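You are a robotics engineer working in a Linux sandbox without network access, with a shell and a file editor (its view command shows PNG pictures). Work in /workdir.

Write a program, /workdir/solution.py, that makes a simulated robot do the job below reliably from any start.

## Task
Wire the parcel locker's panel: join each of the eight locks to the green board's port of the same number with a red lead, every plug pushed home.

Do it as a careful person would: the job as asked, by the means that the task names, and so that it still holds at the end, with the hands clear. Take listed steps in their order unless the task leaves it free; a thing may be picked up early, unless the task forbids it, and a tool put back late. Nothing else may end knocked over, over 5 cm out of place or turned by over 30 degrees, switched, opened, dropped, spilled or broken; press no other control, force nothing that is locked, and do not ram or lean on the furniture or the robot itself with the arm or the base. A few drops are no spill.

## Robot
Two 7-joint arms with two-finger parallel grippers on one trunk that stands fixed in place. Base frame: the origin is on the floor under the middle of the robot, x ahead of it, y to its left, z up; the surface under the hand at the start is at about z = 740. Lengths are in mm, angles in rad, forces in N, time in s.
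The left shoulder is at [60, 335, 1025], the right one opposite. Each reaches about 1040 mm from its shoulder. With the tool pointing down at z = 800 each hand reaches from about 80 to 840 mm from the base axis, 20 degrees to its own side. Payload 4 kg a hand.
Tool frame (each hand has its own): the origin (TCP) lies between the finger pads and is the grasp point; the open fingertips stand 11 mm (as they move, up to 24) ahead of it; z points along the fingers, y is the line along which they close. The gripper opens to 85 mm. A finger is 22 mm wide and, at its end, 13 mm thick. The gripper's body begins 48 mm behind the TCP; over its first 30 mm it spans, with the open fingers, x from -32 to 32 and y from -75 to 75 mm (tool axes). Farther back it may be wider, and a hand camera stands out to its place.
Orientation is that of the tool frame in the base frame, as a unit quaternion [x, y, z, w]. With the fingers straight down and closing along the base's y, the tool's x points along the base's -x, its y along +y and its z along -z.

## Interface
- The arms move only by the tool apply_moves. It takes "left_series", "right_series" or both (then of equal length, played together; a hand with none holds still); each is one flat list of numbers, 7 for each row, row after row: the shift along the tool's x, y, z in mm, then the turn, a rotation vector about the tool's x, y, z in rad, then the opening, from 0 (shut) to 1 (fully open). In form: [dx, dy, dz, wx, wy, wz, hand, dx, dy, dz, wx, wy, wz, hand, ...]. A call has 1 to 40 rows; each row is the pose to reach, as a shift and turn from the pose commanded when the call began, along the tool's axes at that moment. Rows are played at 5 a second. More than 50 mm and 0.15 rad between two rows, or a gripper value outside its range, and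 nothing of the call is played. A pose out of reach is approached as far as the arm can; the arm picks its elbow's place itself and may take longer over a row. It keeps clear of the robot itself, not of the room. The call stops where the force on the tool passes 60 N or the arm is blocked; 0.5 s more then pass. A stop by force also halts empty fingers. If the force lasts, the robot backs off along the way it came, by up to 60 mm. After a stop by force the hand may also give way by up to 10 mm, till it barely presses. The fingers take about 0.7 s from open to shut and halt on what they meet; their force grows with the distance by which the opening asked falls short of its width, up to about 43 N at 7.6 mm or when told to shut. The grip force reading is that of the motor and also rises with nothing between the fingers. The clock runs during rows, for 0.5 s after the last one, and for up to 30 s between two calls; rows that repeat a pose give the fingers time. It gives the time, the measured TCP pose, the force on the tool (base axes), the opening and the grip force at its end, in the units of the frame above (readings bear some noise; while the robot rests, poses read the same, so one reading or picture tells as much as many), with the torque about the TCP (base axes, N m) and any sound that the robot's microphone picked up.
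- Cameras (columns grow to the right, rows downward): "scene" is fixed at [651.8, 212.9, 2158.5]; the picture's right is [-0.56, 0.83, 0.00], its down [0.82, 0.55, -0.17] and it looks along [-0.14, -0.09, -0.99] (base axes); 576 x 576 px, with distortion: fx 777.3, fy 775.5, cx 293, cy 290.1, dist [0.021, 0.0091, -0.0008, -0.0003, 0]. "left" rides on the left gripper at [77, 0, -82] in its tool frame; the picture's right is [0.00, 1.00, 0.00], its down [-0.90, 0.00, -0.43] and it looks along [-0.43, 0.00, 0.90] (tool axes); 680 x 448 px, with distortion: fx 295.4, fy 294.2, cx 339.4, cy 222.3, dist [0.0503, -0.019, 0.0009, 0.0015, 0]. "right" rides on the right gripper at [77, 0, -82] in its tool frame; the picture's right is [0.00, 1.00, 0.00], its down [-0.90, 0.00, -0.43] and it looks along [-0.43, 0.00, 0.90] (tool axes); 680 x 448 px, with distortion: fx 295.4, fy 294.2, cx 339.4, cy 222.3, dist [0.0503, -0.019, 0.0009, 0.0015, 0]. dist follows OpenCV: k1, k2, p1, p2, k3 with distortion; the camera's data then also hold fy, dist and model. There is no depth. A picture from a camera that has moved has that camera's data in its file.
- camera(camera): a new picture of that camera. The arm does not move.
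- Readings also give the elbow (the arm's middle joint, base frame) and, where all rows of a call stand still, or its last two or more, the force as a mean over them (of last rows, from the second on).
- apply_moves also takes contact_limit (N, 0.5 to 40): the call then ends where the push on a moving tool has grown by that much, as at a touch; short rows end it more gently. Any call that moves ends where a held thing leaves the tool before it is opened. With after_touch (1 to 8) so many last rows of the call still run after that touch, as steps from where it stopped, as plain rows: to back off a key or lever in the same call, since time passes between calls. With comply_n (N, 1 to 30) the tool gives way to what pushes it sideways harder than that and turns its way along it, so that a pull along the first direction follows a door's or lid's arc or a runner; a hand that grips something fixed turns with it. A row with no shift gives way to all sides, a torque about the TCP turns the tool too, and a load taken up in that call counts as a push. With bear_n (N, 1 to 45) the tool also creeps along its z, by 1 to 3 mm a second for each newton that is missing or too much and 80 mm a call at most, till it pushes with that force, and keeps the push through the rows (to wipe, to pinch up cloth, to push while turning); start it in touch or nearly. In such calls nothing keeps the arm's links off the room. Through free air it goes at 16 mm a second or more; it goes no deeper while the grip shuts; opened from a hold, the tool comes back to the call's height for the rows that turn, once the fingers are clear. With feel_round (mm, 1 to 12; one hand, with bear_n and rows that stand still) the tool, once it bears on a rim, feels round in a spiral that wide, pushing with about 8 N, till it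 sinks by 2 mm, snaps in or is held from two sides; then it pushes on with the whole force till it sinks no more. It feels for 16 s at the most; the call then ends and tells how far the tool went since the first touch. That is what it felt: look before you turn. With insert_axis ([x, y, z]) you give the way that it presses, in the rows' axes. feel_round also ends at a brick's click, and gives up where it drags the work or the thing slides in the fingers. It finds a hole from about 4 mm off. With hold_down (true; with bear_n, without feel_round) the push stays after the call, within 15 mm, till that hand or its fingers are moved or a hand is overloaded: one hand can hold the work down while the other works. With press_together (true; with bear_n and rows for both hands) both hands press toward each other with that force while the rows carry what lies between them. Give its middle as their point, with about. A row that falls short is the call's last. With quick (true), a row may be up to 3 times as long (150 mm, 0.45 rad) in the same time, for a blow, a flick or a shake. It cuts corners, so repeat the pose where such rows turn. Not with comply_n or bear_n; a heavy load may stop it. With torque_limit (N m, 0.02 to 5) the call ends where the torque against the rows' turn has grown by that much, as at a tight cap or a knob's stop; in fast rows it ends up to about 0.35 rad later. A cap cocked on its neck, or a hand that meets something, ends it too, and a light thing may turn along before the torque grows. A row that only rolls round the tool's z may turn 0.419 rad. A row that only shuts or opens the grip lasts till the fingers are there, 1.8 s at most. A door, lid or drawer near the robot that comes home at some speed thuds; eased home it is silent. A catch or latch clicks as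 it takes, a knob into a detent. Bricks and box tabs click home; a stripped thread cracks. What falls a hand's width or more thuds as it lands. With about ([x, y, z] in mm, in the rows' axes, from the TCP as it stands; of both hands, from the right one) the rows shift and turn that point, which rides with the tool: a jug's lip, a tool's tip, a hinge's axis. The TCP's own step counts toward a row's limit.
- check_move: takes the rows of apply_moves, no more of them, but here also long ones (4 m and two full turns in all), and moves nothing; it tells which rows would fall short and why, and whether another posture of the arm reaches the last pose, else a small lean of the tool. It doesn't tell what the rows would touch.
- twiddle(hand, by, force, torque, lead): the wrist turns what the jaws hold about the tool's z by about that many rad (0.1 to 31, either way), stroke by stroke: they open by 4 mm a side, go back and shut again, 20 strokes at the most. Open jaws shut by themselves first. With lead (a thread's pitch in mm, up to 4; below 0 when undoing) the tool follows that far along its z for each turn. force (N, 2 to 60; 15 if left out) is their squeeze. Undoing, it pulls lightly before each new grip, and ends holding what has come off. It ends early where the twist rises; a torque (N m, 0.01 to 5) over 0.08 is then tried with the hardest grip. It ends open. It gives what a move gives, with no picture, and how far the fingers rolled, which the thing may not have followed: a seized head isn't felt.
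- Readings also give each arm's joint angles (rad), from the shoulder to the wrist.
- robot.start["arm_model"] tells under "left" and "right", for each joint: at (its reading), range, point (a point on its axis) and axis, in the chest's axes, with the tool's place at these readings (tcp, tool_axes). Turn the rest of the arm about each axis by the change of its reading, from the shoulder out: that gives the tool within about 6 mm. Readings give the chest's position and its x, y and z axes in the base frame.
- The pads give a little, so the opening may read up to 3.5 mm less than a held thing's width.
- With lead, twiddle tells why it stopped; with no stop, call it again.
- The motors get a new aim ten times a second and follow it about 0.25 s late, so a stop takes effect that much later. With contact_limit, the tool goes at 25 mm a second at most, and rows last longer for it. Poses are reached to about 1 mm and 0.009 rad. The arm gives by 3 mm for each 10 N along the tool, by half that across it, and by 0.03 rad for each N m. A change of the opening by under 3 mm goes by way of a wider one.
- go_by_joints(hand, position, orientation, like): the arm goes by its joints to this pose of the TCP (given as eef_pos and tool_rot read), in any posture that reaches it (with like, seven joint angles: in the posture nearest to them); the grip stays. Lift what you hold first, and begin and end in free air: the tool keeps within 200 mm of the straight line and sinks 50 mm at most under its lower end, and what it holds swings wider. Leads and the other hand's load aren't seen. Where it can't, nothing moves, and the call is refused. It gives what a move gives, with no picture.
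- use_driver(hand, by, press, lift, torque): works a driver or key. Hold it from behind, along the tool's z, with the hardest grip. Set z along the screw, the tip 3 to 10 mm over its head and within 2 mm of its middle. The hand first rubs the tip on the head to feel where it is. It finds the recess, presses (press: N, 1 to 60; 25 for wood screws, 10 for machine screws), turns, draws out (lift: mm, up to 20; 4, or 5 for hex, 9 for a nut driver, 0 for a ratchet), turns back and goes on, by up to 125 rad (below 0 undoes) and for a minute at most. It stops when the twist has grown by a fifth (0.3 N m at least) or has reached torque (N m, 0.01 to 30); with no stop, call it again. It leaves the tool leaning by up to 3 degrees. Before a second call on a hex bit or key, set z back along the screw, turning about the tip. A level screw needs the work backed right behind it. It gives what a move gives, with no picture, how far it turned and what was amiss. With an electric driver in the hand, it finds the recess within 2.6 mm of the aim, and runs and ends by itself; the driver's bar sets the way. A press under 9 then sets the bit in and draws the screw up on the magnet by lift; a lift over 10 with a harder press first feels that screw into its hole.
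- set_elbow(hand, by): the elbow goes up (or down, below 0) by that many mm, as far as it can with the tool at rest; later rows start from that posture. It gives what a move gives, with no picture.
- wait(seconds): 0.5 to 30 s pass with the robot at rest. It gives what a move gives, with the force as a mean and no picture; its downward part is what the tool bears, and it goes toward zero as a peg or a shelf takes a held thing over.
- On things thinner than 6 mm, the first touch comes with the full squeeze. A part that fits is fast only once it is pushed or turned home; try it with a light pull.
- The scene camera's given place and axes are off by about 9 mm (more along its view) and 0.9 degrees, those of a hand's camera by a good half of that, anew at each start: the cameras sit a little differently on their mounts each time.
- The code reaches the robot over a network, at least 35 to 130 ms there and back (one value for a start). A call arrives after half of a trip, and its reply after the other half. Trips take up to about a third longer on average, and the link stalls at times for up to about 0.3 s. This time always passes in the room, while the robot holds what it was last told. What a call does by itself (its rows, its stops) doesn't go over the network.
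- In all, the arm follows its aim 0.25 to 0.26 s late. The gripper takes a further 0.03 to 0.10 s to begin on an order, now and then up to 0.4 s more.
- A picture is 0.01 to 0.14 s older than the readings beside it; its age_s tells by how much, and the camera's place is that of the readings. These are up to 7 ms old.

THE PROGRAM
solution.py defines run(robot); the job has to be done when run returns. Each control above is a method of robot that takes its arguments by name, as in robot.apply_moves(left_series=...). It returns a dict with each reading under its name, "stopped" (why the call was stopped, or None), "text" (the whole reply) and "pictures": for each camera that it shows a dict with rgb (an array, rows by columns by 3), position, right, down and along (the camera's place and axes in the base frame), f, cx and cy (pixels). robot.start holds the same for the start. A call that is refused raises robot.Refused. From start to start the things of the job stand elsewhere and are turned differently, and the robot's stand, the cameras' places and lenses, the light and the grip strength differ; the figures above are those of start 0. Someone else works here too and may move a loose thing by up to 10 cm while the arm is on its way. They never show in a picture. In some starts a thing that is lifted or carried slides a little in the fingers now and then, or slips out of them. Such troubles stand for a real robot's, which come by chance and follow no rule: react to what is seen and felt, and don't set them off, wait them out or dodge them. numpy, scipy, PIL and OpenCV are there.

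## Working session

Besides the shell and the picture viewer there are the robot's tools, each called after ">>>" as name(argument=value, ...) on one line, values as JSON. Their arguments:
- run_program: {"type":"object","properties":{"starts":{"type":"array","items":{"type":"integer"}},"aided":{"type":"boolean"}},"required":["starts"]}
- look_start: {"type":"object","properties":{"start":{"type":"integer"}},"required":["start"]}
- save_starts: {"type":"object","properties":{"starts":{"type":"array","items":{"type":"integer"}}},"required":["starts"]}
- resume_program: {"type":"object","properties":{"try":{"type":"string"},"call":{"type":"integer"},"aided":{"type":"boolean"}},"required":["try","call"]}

Start 0 reads:
time: 0.0
left_eef_pos: [394.6, 236.3, 1183.3]
left_tool_rot: [0.0, 1.0, 0.0, 0.0]
left_wrist_force: [-0.3, -0.1, 0.4]
left_moment: [0.01, 0.02, 0.05]
left_opening: 85.4
left_grasp_force: 0.1
left_joint angles: [0.021, 0.099, -0.288, 1.319, 0.028, 1.728, 2.84]
left_elbow: [100.1, 335.1, 1443.4]
right_eef_pos: [447.4, -105.7, 1062.4]
right_tool_rot: [0.0, 1.0, 0.0, 0.0]
right_wrist_force: [0.9, -0.5, 0.4]
right_moment: [-0.04, 0.01, 0.02]
right_opening: 85.1
right_grasp_force: 0.1
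right_joint angles: [0.236, 0.367, -0.424, 1.388, 0.15, 1.419, 2.484]
right_elbow: [206.3, -300.7, 1416.5]
chest position: [0.1, -0.0, 1024.9]
chest axes: [[1.0, 0.0, 0.0], [0.0, 1.0, 0.0], [0.0, 0.0, 1.0]]
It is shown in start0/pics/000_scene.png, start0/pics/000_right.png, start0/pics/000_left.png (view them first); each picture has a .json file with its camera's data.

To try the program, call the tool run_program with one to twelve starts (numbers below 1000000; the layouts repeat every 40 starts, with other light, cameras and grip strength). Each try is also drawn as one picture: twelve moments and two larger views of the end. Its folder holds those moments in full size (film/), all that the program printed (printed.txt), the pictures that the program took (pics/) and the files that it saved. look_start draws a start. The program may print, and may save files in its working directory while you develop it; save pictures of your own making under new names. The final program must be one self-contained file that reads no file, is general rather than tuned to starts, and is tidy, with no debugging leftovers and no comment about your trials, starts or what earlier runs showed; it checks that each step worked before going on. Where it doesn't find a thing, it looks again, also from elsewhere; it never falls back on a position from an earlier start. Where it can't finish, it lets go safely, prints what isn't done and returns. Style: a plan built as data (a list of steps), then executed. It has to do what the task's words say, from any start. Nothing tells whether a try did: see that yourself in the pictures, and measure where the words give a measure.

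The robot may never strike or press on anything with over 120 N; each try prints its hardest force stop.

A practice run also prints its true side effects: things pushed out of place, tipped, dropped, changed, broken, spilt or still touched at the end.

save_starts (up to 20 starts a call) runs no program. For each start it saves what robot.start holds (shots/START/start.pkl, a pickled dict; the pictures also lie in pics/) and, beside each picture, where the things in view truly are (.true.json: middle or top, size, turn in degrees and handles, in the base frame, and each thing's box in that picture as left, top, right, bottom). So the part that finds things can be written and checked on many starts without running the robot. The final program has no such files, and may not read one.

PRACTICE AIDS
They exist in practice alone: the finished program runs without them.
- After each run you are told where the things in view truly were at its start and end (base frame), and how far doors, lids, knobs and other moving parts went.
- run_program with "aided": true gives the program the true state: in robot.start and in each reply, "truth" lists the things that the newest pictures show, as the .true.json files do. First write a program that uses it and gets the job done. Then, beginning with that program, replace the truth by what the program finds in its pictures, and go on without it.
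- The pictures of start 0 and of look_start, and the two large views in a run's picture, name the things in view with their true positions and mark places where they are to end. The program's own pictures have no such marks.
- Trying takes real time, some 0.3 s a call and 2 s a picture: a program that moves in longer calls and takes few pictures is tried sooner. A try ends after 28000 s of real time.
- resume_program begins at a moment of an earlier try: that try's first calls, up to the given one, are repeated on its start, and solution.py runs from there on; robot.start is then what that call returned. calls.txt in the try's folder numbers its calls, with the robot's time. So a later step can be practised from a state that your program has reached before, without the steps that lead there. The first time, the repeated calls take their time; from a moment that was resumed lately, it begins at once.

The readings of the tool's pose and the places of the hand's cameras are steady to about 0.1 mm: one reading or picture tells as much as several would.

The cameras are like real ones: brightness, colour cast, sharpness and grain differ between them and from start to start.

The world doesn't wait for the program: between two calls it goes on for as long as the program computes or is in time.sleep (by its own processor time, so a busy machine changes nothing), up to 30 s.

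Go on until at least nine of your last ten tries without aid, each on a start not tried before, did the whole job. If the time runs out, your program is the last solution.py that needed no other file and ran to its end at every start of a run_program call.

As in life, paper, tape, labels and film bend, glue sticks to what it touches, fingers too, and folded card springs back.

```bash
cd /workdir; ls -laR . | head -50; cat start0/pics/*.json; nproc; free -g; python3 -c "import cv2, scipy, numpy; print(cv2.__version__, scipy.__version__, numpy.__version__)"; pip list 2>/dev/null
```

```text
.:
total 16
drwxr-xr-x  4 agent agent 4096 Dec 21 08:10 .
drwxr-xr-x 22 root  root  4096 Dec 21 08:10 ..
drwxr-xr-x  2 agent agent 4096 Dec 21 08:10 pics
drwxr-xr-x  3 agent agent 4096 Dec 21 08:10 start0

./pics:
total 8
drwxr-xr-x 2 agent agent 4096 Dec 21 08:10 .
drwxr-xr-x 4 agent agent 4096 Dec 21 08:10 ..

./start0:
total 12
drwxr-xr-x 3 agent agent 4096 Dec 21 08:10 .
drwxr-xr-x 4 agent agent 4096 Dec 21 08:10 ..
drwxr-xr-x 2 agent agent 4096 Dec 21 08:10 pics

./start0/pics:
total 1180
drwxr-xr-x 2 agent agent   4096 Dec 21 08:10 .
drwxr-xr-x 3 agent agent   4096 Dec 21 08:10 ..
-rw-r--r-- 1 agent agent    267 Jan  1  1970 000_left.json
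-rw-r--r-- 1 agent agent 379797 Jan  1  1970 000_left.png
-rw-r--r-- 1 agent agent    271 Jan  1  1970 000_right.json
-rw-r--r-- 1 agent agent 362596 Jan  1  1970 000_right.png
-rw-r--r-- 1 agent agent    274 Jan  1  1970 000_scene.json
-rw-r--r-- 1 agent agent 438901 Jan  1  1970 000_scene.png
{"position": [318.2, 235.8, 1264.4], "right": [-0.0001, 1.0, 0.0004], "down": [0.9027, -0.0, 0.4303], "along": [0.4303, 0.0003, -0.9027], "f": 295.4, "cx": 339.4, "cy": 222.3, "fy": 294.2, "dist": [0.0503, -0.019, 0.0009, 0.0015, 0], "model": "radial", "age_s": 0.02}{"position": [371.1, -105.5, 1143.8], "right": [0.0001, 1.0, 0.0003], "down": [0.9026, -0.0002, 0.4306], "along": [0.4306, 0.0002, -0.9026], "f": 295.4, "cx": 339.4, "cy": 222.3, "fy": 294.2, "dist": [0.0503, -0.019, 0.0009, 0.0015, 0], "model": "radial", "age_s": 0.017}{"position": [651.8, 212.9, 2158.5], "right": [-0.5604, 0.8283, 0.0], "down": [0.8168, 0.5526, -0.1658], "along": [-0.1373, -0.0929, -0.9862], "f": 777.3, "cx": 293.0, "cy": 290.1, "fy": 775.5, "dist": [0.021, 0.0091, -0.0008, -0.0003, 0], "model": "radial", "age_s": 0.067}2
               total        used        free      shared  buff/cache   available
Mem:               3           0           3           0           0           3
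Swap:              0           0           0
4.12.0 1.16.1 2.3.5
```

View /workdir/start0/pics/000_scene.png

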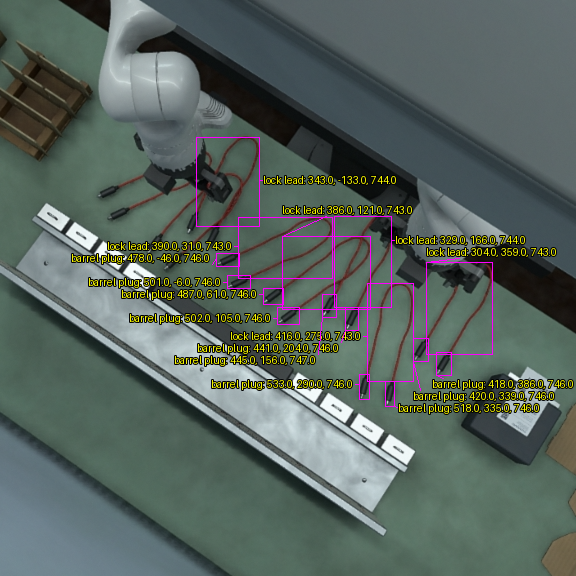

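View /workdir/start0/pics/000_left.png

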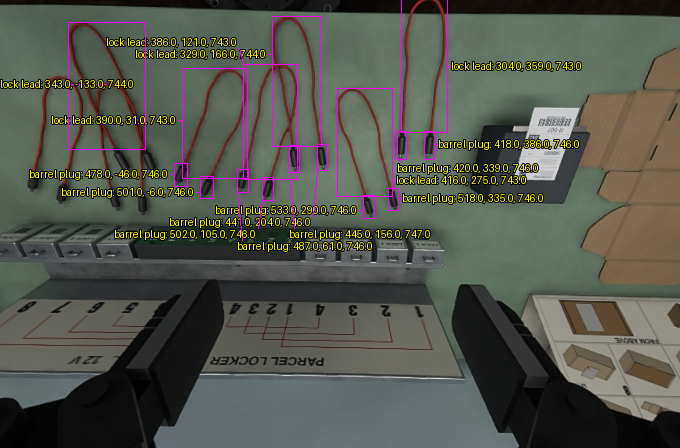

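View /workdir/start0/pics/000_right.png

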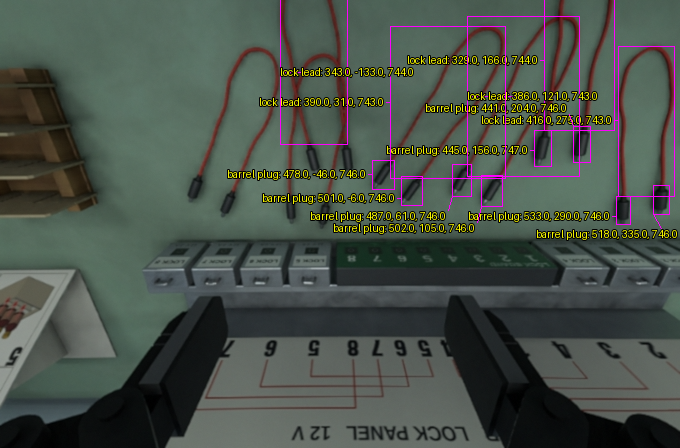

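>>> save_starts(starts=[0,1,2,3,4,5,6,7,8,9,10,11,12,13,14,15,16,17,18,19])

```text
shots/0: start.pkl, pics/000_scene.true.json, pics/000_right.true.json, pics/000_left.true.json
shots/1: start.pkl, pics/000_scene.true.json, pics/000_right.true.json, pics/000_left.true.json
shots/2: start.pkl, pics/000_scene.true.json, pics/000_right.true.json, pics/000_left.true.json
shots/3: start.pkl, pics/000_scene.true.json, pics/000_right.true.json, pics/000_left.true.json
shots/4: start.pkl, pics/000_scene.true.json, pics/000_right.true.json, pics/000_left.true.json
shots/5: start.pkl, pics/000_scene.true.json, pics/000_right.true.json, pics/000_left.true.json
shots/6: start.pkl, pics/000_scene.true.json, pics/000_right.true.json, pics/000_left.true.json
shots/7: start.pkl, pics/000_scene.true.json, pics/000_right.true.json, pics/000_left.true.json
shots/8: start.pkl, pics/000_scene.true.json, pics/000_right.true.json, pics/000_left.true.json
shots/9: start.pkl, pics/000_scene.true.json, pics/000_right.true.json, pics/000_left.true.json
shots/10: start.pkl, pics/000_scene.true.json, pics/000_right.true.json, pics/000_left.true.json
shots/11: start.pkl, pics/000_scene.true.json, pics/000_right.true.json, pics/000_left.true.json
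shots/12: start.pkl, pics/000_scene.true.json, pics/000_right.true.json, pics/000_left.true.json
shots/13: start.pkl, pics/000_scene.true.json, pics/000_right.true.json, pics/000_left.true.json
shots/14: start.pkl, pics/000_scene.true.json, pics/000_right.true.json, pics/000_left.true.json
shots/15: start.pkl, pics/000_scene.true.json, pics/000_right.true.json, pics/000_left.true.json
shots/16: start.pkl, pics/000_scene.true.json, pics/000_right.true.json, pics/000_left.true.json
shots/17: start.pkl, pics/000_scene.true.json, pics/000_right.true.json, pics/000_left.true.json
shots/18: start.pkl, pics/000_scene.true.json, pics/000_right.true.json, pics/000_left.true.json
shots/19: start.pkl, pics/000_scene.true.json, pics/000_right.true.json, pics/000_left.true.json
```

```bash
cd /workdir; ls -R shots/0; for c in scene right left; do echo $c; cat shots/0/pics/000_$c.true.json; echo; done; python3 -c "
import pickle
s=pickle.load(open('shots/0/start.pkl','rb'))
for k,v in s.items():
    if k=='pictures':
        for c,p in v.items(): print(c,{a:(b.shape if a=='rgb' else b) for a,b in p.items()})
    else: print(k,':',v)
"
```

```text
shots/0:
pics
start.pkl

shots/0/pics:
000_left.json
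000_left.png
000_left.true.json
000_right.json
000_right.png
000_right.true.json
000_scene.json
000_scene.png
000_scene.true.json
scene
{"time_s": 0.0, "things": [{"name": "lock lead", "centre": [304.0, 359.0, 743.0], "corners": [[222.0, 366.0, 742.0], [226.0, 338.0, 742.0], [399.0, 338.0, 746.0], [398.0, 385.0, 746.0]], "top_z": 747.0, "box": [426, 262, 492, 354]}, {"name": "barrel plug", "centre": [418.0, 386.0, 746.0], "size": [13.0, 13.0, 46.0], "yaw": -88.0, "tilt": 90, "foot_top_z": [740.0, 753.0], "box": [436, 352, 451, 375]}, {"name": "barrel plug", "centre": [420.0, 339.0, 746.0], "size": [13.0, 13.0, 46.0], "yaw": -88.0, "tilt": 90, "foot_top_z": [740.0, 753.0], "box": [413, 338, 428, 361]}, {"name": "lock lead", "centre": [416.0, 275.0, 743.0], "corners": [[335.0, 258.0, 742.0], [348.0, 233.0, 742.0], [513.0, 284.0, 746.0], [498.0, 328.0, 746.0]], "top_z": 747.0, "box": [367, 283, 413, 381]}, {"name": "barrel plug", "centre": [518.0, 335.0, 746.0], "size": [13.0, 13.0, 46.0], "yaw": -71.0, "tilt": 90, "foot_top_z": [740.0, 753.0], "box": [385, 381, 394, 406]}, {"name": "barrel plug", "centre": [533.0, 290.0, 746.0], "size": [13.0, 13.0, 46.0], "yaw": -71.0, "tilt": 90, "foot_top_z": [740.0, 753.0], "box": [359, 374, 369, 399]}, {"name": "lock lead", "centre": [329.0, 166.0, 744.0], "corners": [[246.0, 167.0, 742.0], [252.0, 140.0, 744.0], [424.0, 154.0, 747.0], [421.0, 201.0, 746.0]], "top_z": 748.0, "box": [334, 216, 391, 307]}, {"name": "barrel plug", "centre": [441.0, 204.0, 746.0], "size": [13.0, 13.0, 46.0], "yaw": -82.0, "tilt": 90, "foot_top_z": [739.0, 753.0], "box": [345, 307, 358, 330]}, {"name": "barrel plug", "centre": [445.0, 156.0, 747.0], "size": [13.0, 13.0, 46.0], "yaw": -85.0, "tilt": 89, "foot_top_z": [739.0, 754.0], "box": [322, 294, 336, 317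]}, {"name": "lock lead", "centre": [386.0, 121.0, 743.0], "corners": [[307.0, 131.0, 742.0], [467.0, 68.0, 746.0], [483.0, 112.0, 746.0], [312.0, 158.0, 742.0]], "top_z": 747.0, "box": [282, 236, 370, 309]}, {"name": "barrel plug", "centre": [502.0, 105.0, 746.0], "size": [13.0, 13.0, 46.0], "yaw": -109.0, "tilt": 90, "foot_top_z": [740.0, 753.0], "box": [277, 307, 299, 324]}, {"name": "barrel plug", "centre": [487.0, 61.0, 746.0], "size": [13.0, 13.0, 46.0], "yaw": -109.0, "tilt": 90, "foot_top_z": [740.0, 753.0], "box": [263, 288, 283, 304]}, {"name": "lock lead", "centre": [390.0, 31.0, 743.0], "corners": [[313.0, 55.0, 742.0], [460.0, -36.0, 746.0], [484.0, 5.0, 746.0], [328.0, 82.0, 742.0]], "top_z": 747.0, "box": [238, 217, 332, 278]}, {"name": "barrel plug", "centre": [501.0, -6.0, 746.0], "size": [13.0, 13.0, 46.0], "yaw": -120.0, "tilt": 90, "foot_top_z": [740.0, 753.0], "box": [227, 275, 250, 288]}, {"name": "barrel plug", "centre": [478.0, -46.0, 746.0], "size": [13.0, 13.0, 46.0], "yaw": -120.0, "tilt": 90, "foot_top_z": [740.0, 753.0], "box": [216, 253, 239, 266]}, {"name": "lock lead", "centre": [343.0, -133.0, 744.0], "corners": [[261.0, -129.0, 742.0], [270.0, -161.0, 742.0], [437.0, -144.0, 747.0], [436.0, -97.0, 746.0]], "top_z": 748.0, "box": [196, 137, 259, 226]}]}
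right
{"time_s": 0.0, "things": [{"name": "lock lead", "centre": [304.0, 359.0, 743.0], "corners": [[222.0, 366.0, 742.0], [226.0, 338.0, 742.0], [399.0, 338.0, 746.0], [398.0, 385.0, 746.0]], "top_z": 747.0}, {"name": "barrel plug", "centre": [418.0, 386.0, 746.0], "size": [13.0, 13.0, 46.0], "yaw": -88.0, "tilt": 90, "foot_top_z": [740.0, 753.0]}, {"name": "barrel plug", "centre": [420.0, 339.0, 746.0], "size": [13.0, 13.0, 46.0], "yaw": -88.0, "tilt": 90, "foot_top_z": [740.0, 753.0]}, {"name": "lock lead", "centre": [416.0, 275.0, 743.0], "corners": [[335.0, 258.0, 742.0], [348.0, 233.0, 742.0], [513.0, 284.0, 746.0], [498.0, 328.0, 746.0]], "top_z": 747.0, "box": [618, 46, 674, 196]}, {"name": "barrel plug", "centre": [518.0, 335.0, 746.0], "size": [13.0, 13.0, 46.0], "yaw": -71.0, "tilt": 90, "foot_top_z": [740.0, 753.0], "box": [653, 185, 669, 214]}, {"name": "barrel plug", "centre": [533.0, 290.0, 746.0], "size": [13.0, 13.0, 46.0], "yaw": -71.0, "tilt": 90, "foot_top_z": [740.0, 753.0], "box": [616, 196, 630, 224]}, {"name": "lock lead", "centre": [329.0, 166.0, 744.0], "corners": [[246.0, 167.0, 742.0], [252.0, 140.0, 744.0], [424.0, 154.0, 747.0], [421.0, 201.0, 746.0]], "top_z": 748.0, "box": [544, -7, 614, 130]}, {"name": "barrel plug", "centre": [441.0, 204.0, 746.0], "size": [13.0, 13.0, 46.0], "yaw": -82.0, "tilt": 90, "foot_top_z": [739.0, 753.0], "box": [573, 126, 590, 162]}, {"name": "barrel plug", "centre": [445.0, 156.0, 747.0], "size": [13.0, 13.0, 46.0], "yaw": -85.0, "tilt": 89, "foot_top_z": [739.0, 754.0], "box": [534, 130, 551, 166]}, {"name": "lock lead", "centre": [386.0, 121.0, 743.0], "corners": [[307.0, 131.0, 742.0], [467.0, 68.0, 746.0], [483.0, 112.0, 746.0], [312.0, 158.0, 742.0]], "top_z": 747.0, "box": [467, 16, 579, 176]}, {"name":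 "barrel plug", "centre": [502.0, 105.0, 746.0], "size": [13.0, 13.0, 46.0], "yaw": -109.0, "tilt": 90, "foot_top_z": [740.0, 753.0], "box": [481, 175, 502, 206]}, {"name": "barrel plug", "centre": [487.0, 61.0, 746.0], "size": [13.0, 13.0, 46.0], "yaw": -109.0, "tilt": 90, "foot_top_z": [740.0, 753.0], "box": [452, 164, 471, 196]}, {"name": "lock lead", "centre": [390.0, 31.0, 743.0], "corners": [[313.0, 55.0, 742.0], [460.0, -36.0, 746.0], [484.0, 5.0, 746.0], [328.0, 82.0, 742.0]], "top_z": 747.0, "box": [390, 26, 505, 178]}, {"name": "barrel plug", "centre": [501.0, -6.0, 746.0], "size": [13.0, 13.0, 46.0], "yaw": -120.0, "tilt": 90, "foot_top_z": [740.0, 753.0], "box": [401, 176, 422, 205]}, {"name": "barrel plug", "centre": [478.0, -46.0, 746.0], "size": [13.0, 13.0, 46.0], "yaw": -120.0, "tilt": 90, "foot_top_z": [740.0, 753.0], "box": [372, 160, 394, 189]}, {"name": "lock lead", "centre": [343.0, -133.0, 744.0], "corners": [[261.0, -129.0, 742.0], [270.0, -161.0, 742.0], [437.0, -144.0, 747.0], [436.0, -97.0, 746.0]], "top_z": 748.0, "box": [280, -4, 347, 144]}]}
left
{"time_s": 0.0, "things": [{"name": "lock lead", "centre": [304.0, 359.0, 743.0], "corners": [[222.0, 366.0, 742.0], [226.0, 338.0, 742.0], [399.0, 338.0, 746.0], [398.0, 385.0, 746.0]], "top_z": 747.0, "box": [401, -4, 447, 132]}, {"name": "barrel plug", "centre": [418.0, 386.0, 746.0], "size": [13.0, 13.0, 46.0], "yaw": -88.0, "tilt": 90, "foot_top_z": [740.0, 753.0], "box": [424, 131, 434, 159]}, {"name": "barrel plug", "centre": [420.0, 339.0, 746.0], "size": [13.0, 13.0, 46.0], "yaw": -88.0, "tilt": 90, "foot_top_z": [740.0, 753.0], "box": [397, 131, 406, 159]}, {"name": "lock lead", "centre": [416.0, 275.0, 743.0], "corners": [[335.0, 258.0, 742.0], [348.0, 233.0, 742.0], [513.0, 284.0, 746.0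], [498.0, 328.0, 746.0]], "top_z": 747.0, "box": [337, 88, 392, 196]}, {"name": "barrel plug", "centre": [518.0, 335.0, 746.0], "size": [13.0, 13.0, 46.0], "yaw": -71.0, "tilt": 90, "foot_top_z": [740.0, 753.0], "box": [388, 188, 398, 210]}, {"name": "barrel plug", "centre": [533.0, 290.0, 746.0], "size": [13.0, 13.0, 46.0], "yaw": -71.0, "tilt": 90, "foot_top_z": [740.0, 753.0], "box": [363, 195, 374, 218]}, {"name": "lock lead", "centre": [329.0, 166.0, 744.0], "corners": [[246.0, 167.0, 742.0], [252.0, 140.0, 744.0], [424.0, 154.0, 747.0], [421.0, 201.0, 746.0]], "top_z": 748.0, "box": [272, 16, 321, 146]}, {"name": "barrel plug", "centre": [441.0, 204.0, 746.0], "size": [13.0, 13.0, 46.0], "yaw": -82.0, "tilt": 90, "foot_top_z": [739.0, 753.0], "box": [317, 144, 327, 170]}, {"name": "barrel plug", "centre": [445.0, 156.0, 747.0], "size": [13.0, 13.0, 46.0], "yaw": -85.0, "tilt": 89, "foot_top_z": [739.0, 754.0], "box": [289, 145, 299, 172]}, {"name": "lock lead", "centre": [386.0, 121.0, 743.0], "corners": [[307.0, 131.0, 742.0], [467.0, 68.0, 746.0], [483.0, 112.0, 746.0], [312.0, 158.0, 742.0]], "top_z": 747.0, "box": [243, 64, 297, 179]}, {"name": "barrel plug", "centre": [502.0, 105.0, 746.0], "size": [13.0, 13.0, 46.0], "yaw": -109.0, "tilt": 90, "foot_top_z": [740.0, 753.0], "box": [262, 177, 273, 200]}, {"name": "barrel plug", "centre": [487.0, 61.0, 746.0], "size": [13.0, 13.0, 46.0], "yaw": -109.0, "tilt": 90, "foot_top_z": [740.0, 753.0], "box": [237, 169, 248, 192]}, {"name": "lock lead", "centre": [390.0, 31.0, 743.0], "corners": [[313.0, 55.0, 742.0], [460.0, -36.0, 746.0], [484.0, 5.0, 746.0], [328.0, 82.0, 742.0]], "top_z": 747.0, "box": [182, 68, 247, 178]}, {"name": "barrel plug", "centre": [501.0, -6.0, 746.0], "size": [13.0, 13.0, 46.0], "yaw": -120.0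, "tilt": 90, "foot_top_z": [740.0, 753.0], "box": [200, 176, 213, 198]}, {"name": "barrel plug", "centre": [478.0, -46.0, 746.0], "size": [13.0, 13.0, 46.0], "yaw": -120.0, "tilt": 90, "foot_top_z": [740.0, 753.0], "box": [174, 163, 187, 186]}, {"name": "lock lead", "centre": [343.0, -133.0, 744.0], "corners": [[261.0, -129.0, 742.0], [270.0, -161.0, 742.0], [437.0, -144.0, 747.0], [436.0, -97.0, 746.0]], "top_z": 748.0, "box": [68, 22, 145, 149]}]}
stopped : None
text : time: 0.0
left_eef_pos: [394.6, 236.3, 1183.3]
left_tool_rot: [0.0, 1.0, 0.0, 0.0]
left_wrist_force: [-0.3, -0.1, 0.4]
left_moment: [0.01, 0.02, 0.05]
left_opening: 85.4
left_grasp_force: 0.1
left_joint angles: [0.021, 0.099, -0.288, 1.319, 0.028, 1.728, 2.84]
left_elbow: [100.1, 335.1, 1443.4]
right_eef_pos: [447.4, -105.7, 1062.4]
right_tool_rot: [0.0, 1.0, 0.0, 0.0]
right_wrist_force: [0.9, -0.5, 0.4]
right_moment: [-0.04, 0.01, 0.02]
right_opening: 85.1
right_grasp_force: 0.1
right_joint angles: [0.236, 0.367, -0.424, 1.388, 0.15, 1.419, 2.484]
right_elbow: [206.3, -300.7, 1416.5]
chest position: [0.1, -0.0, 1024.9]
chest axes: [[1.0, 0.0, 0.0], [0.0, 1.0, 0.0], [0.0, 0.0, 1.0]]
time : 0.0
left_eef_pos : [394.6, 236.3, 1183.3]
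left_tool_rot : [0.0, 1.0, 0.0, 0.0]
left_wrist_force : [-0.3, -0.1, 0.4]
left_moment : [0.01, 0.02, 0.05]
left_opening : 85.4
left_grasp_force : 0.1
left_joint angles : [0.021, 0.099, -0.288, 1.319, 0.028, 1.728, 2.84]
left_elbow : [100.1, 335.1, 1443.4]
right_eef_pos : [447.4, -105.7, 1062.4]
right_tool_rot : [0.0, 1.0, 0.0, 0.0]
right_wrist_force : [0.9, -0.5, 0.4]
right_moment : [-0.04, 0.01, 0.02]
right_opening : 85.1
right_grasp_force : 0.1
right_joint angles : [0.236, 0.367, -0.424, 1.388, 0.15, 1.419, 2.484]
right_elbow : [206.3, -300.7, 1416.5]
chest position : [0.1, -0.0, 1024.9]
chest axes : [[1.0, 0.0, 0.0], [0.0, 1.0, 0.0], [0.0, 0.0, 1.0]]
scene {'position': array([ 651.8,  212.9, 2158.5]), 'right': array([-0.5604,  0.8283,  0.    ]), 'down': array([ 0.8168,  0.5526, -0.1658]), 'along': array([-0.1373, -0.0929, -0.9862]), 'f': 777.3, 'cx': 293.0, 'cy': 290.1, 'fy': 775.5, 'dist': array([ 0.021 ,  0.0091, -0.0008, -0.0003,  0.    ]), 'model': 'radial', 'age_s': 0.067, 'rgb': (576, 576, 3)}
right {'position': array([ 371.1, -105.5, 1143.8]), 'right': array([1.e-04, 1.e+00, 3.e-04]), 'down': array([ 9.026e-01, -2.000e-04,  4.306e-01]), 'along': array([ 4.306e-01,  2.000e-04, -9.026e-01]), 'f': 295.4, 'cx': 339.4, 'cy': 222.3, 'fy': 294.2, 'dist': array([ 0.0503, -0.019 ,  0.0009,  0.0015,  0.    ]), 'model': 'radial', 'age_s': 0.017, 'rgb': (448, 680, 3)}
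left {'position': array([ 318.2,  235.8, 1264.4]), 'right': array([-1.e-04,  1.e+00,  4.e-04]), 'down': array([ 0.9027, -0.    ,  0.4303]), 'along': array([ 4.303e-01,  3.000e-04, -9.027e-01]), 'f': 295.4, 'cx': 339.4, 'cy': 222.3, 'fy': 294.2, 'dist': array([ 0.0503, -0.019 ,  0.0009,  0.0015,  0.    ]), 'model': 'radial', 'age_s': 0.02, 'rgb': (448, 680, 3)}
arm_model : {'left': {'at': [0.02042, 0.09948, -0.28711, 1.31895, 0.02845, 1.72718, 2.83983], 'range': [[-3.05433, 3.05433], [-2.19911, 2.19911], [-3.05433, 3.05433], [0.03491, 2.53073], [-3.05433, 3.05433], [-2.04204, 2.04204], [-3.05433, 3.05433]], 'point': [[60.0, 330.0, -128.4], [60.1, 335.4, 0.0], [81.1, 341.3, 209.3], [100.1, 334.8, 418.9], [294.8, 267.5, 451.5], [394.6, 236.3, 468.0], [394.6, 236.1, 300.5]], 'axis': [[0.0, 0.0, -1.0], [0.0204, 0.9998, 0.0], [0.0993, -0.002, 0.9951], [0.3013, 0.9531, -0.0281], [0.9432, -0.2936, 0.1558], [0.2972, 0.9548, 0.0], [0.0, 0.0, -1.0]], 'slides': [False, False, False, False, False, False, False], 'tcp': [394.6, 236.1, 158.5], 'tool_axes': [[-1.0, -0.0001, 0.0], [-0.0001, 1.0, 0.0], [0.0, 0.0, -1.0]]}, 'right': {'at': [0.23614, 0.36652, -0.42429, 1.38771, 0.14975, 1.41913, 2.4836], 'range': [[-3.05433, 3.05433], [-2.19911, 2.19911], [-3.05433, 3.05433], [0.03491, 2.53073], [-3.05433, 3.05433], [-2.04204, 2.04204], [-3.05433, 3.05433]], 'point': [[60.0, -330.0, -128.4], [61.3, -335.2, 0.0], [136.0, -323.8, 196.4], [205.6, -301.1, 393.8], [364.9, -170.0, 363.2], [447.6, -105.8, 347.2], [447.5, -105.7, 179.8]], 'axis': [[0.0, 0.0, 1.0], [-0.2339, 0.9722, 0.0], [-0.3484, -0.0838, -0.9336], [-0.5869, 0.7961, 0.1475], [-0.7821, -0.6046, 0.151], [-0.6116, 0.7912, 0.0], [-0.0001, 0.0, 1.0]], 'slides': [False, False, False, False, False, False, False], 'tcp': [447.5, -105.7, 37.7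], 'tool_axes': [[-1.0, 0.0, -0.0001], [0.0, 1.0, 0.0001], [0.0001, 0.0, -1.0]]}}
```

>>> save_starts(starts=[20,21,22,23,24,25,26,27,28,29])

```text
shots/20: start.pkl, pics/000_scene.true.json, pics/000_right.true.json, pics/000_left.true.json
shots/21: start.pkl, pics/000_scene.true.json, pics/000_right.true.json, pics/000_left.true.json
shots/22: start.pkl, pics/000_scene.true.json, pics/000_right.true.json, pics/000_left.true.json
shots/23: start.pkl, pics/000_scene.true.json, pics/000_right.true.json, pics/000_left.true.json
shots/24: start.pkl, pics/000_scene.true.json, pics/000_right.true.json, pics/000_left.true.json
shots/25: start.pkl, pics/000_scene.true.json, pics/000_right.true.json, pics/000_left.true.json
shots/26: start.pkl, pics/000_scene.true.json, pics/000_right.true.json, pics/000_left.true.json
shots/27: start.pkl, pics/000_scene.true.json, pics/000_right.true.json, pics/000_left.true.json
shots/28: start.pkl, pics/000_scene.true.json, pics/000_right.true.json, pics/000_left.true.json
shots/29: start.pkl, pics/000_scene.true.json, pics/000_right.true.json, pics/000_left.true.json
```

```bash
cd /workdir; mkdir -p v; cat > mont.py <<'E'
import sys,pickle,numpy as np,cv2
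def load(s): return pickle.load(open(f'shots/{s}/start.pkl','rb'))
if __name__=='__main__':
    for g in range(5):
        ims=[load(s)['pictures']['scene']['rgb'] for s in range(g*6,g*6+6)]
        m=np.vstack([np.hstack(ims[:3]),np.hstack(ims[3:])])
        cv2.imwrite(f'v/scene{g}.png',m[:,:,::-1])
    s=load(0)
    for c in ['left','right','scene']:
        cv2.imwrite(f'v/s0_{c}.png',cv2.resize(s['pictures'][c]['rgb'][:,:,::-1],None,fx=2.5,fy=2.5,interpolation=cv2.INTER_CUBIC))
E
python3 mont.py
```

```text
(no output)
```

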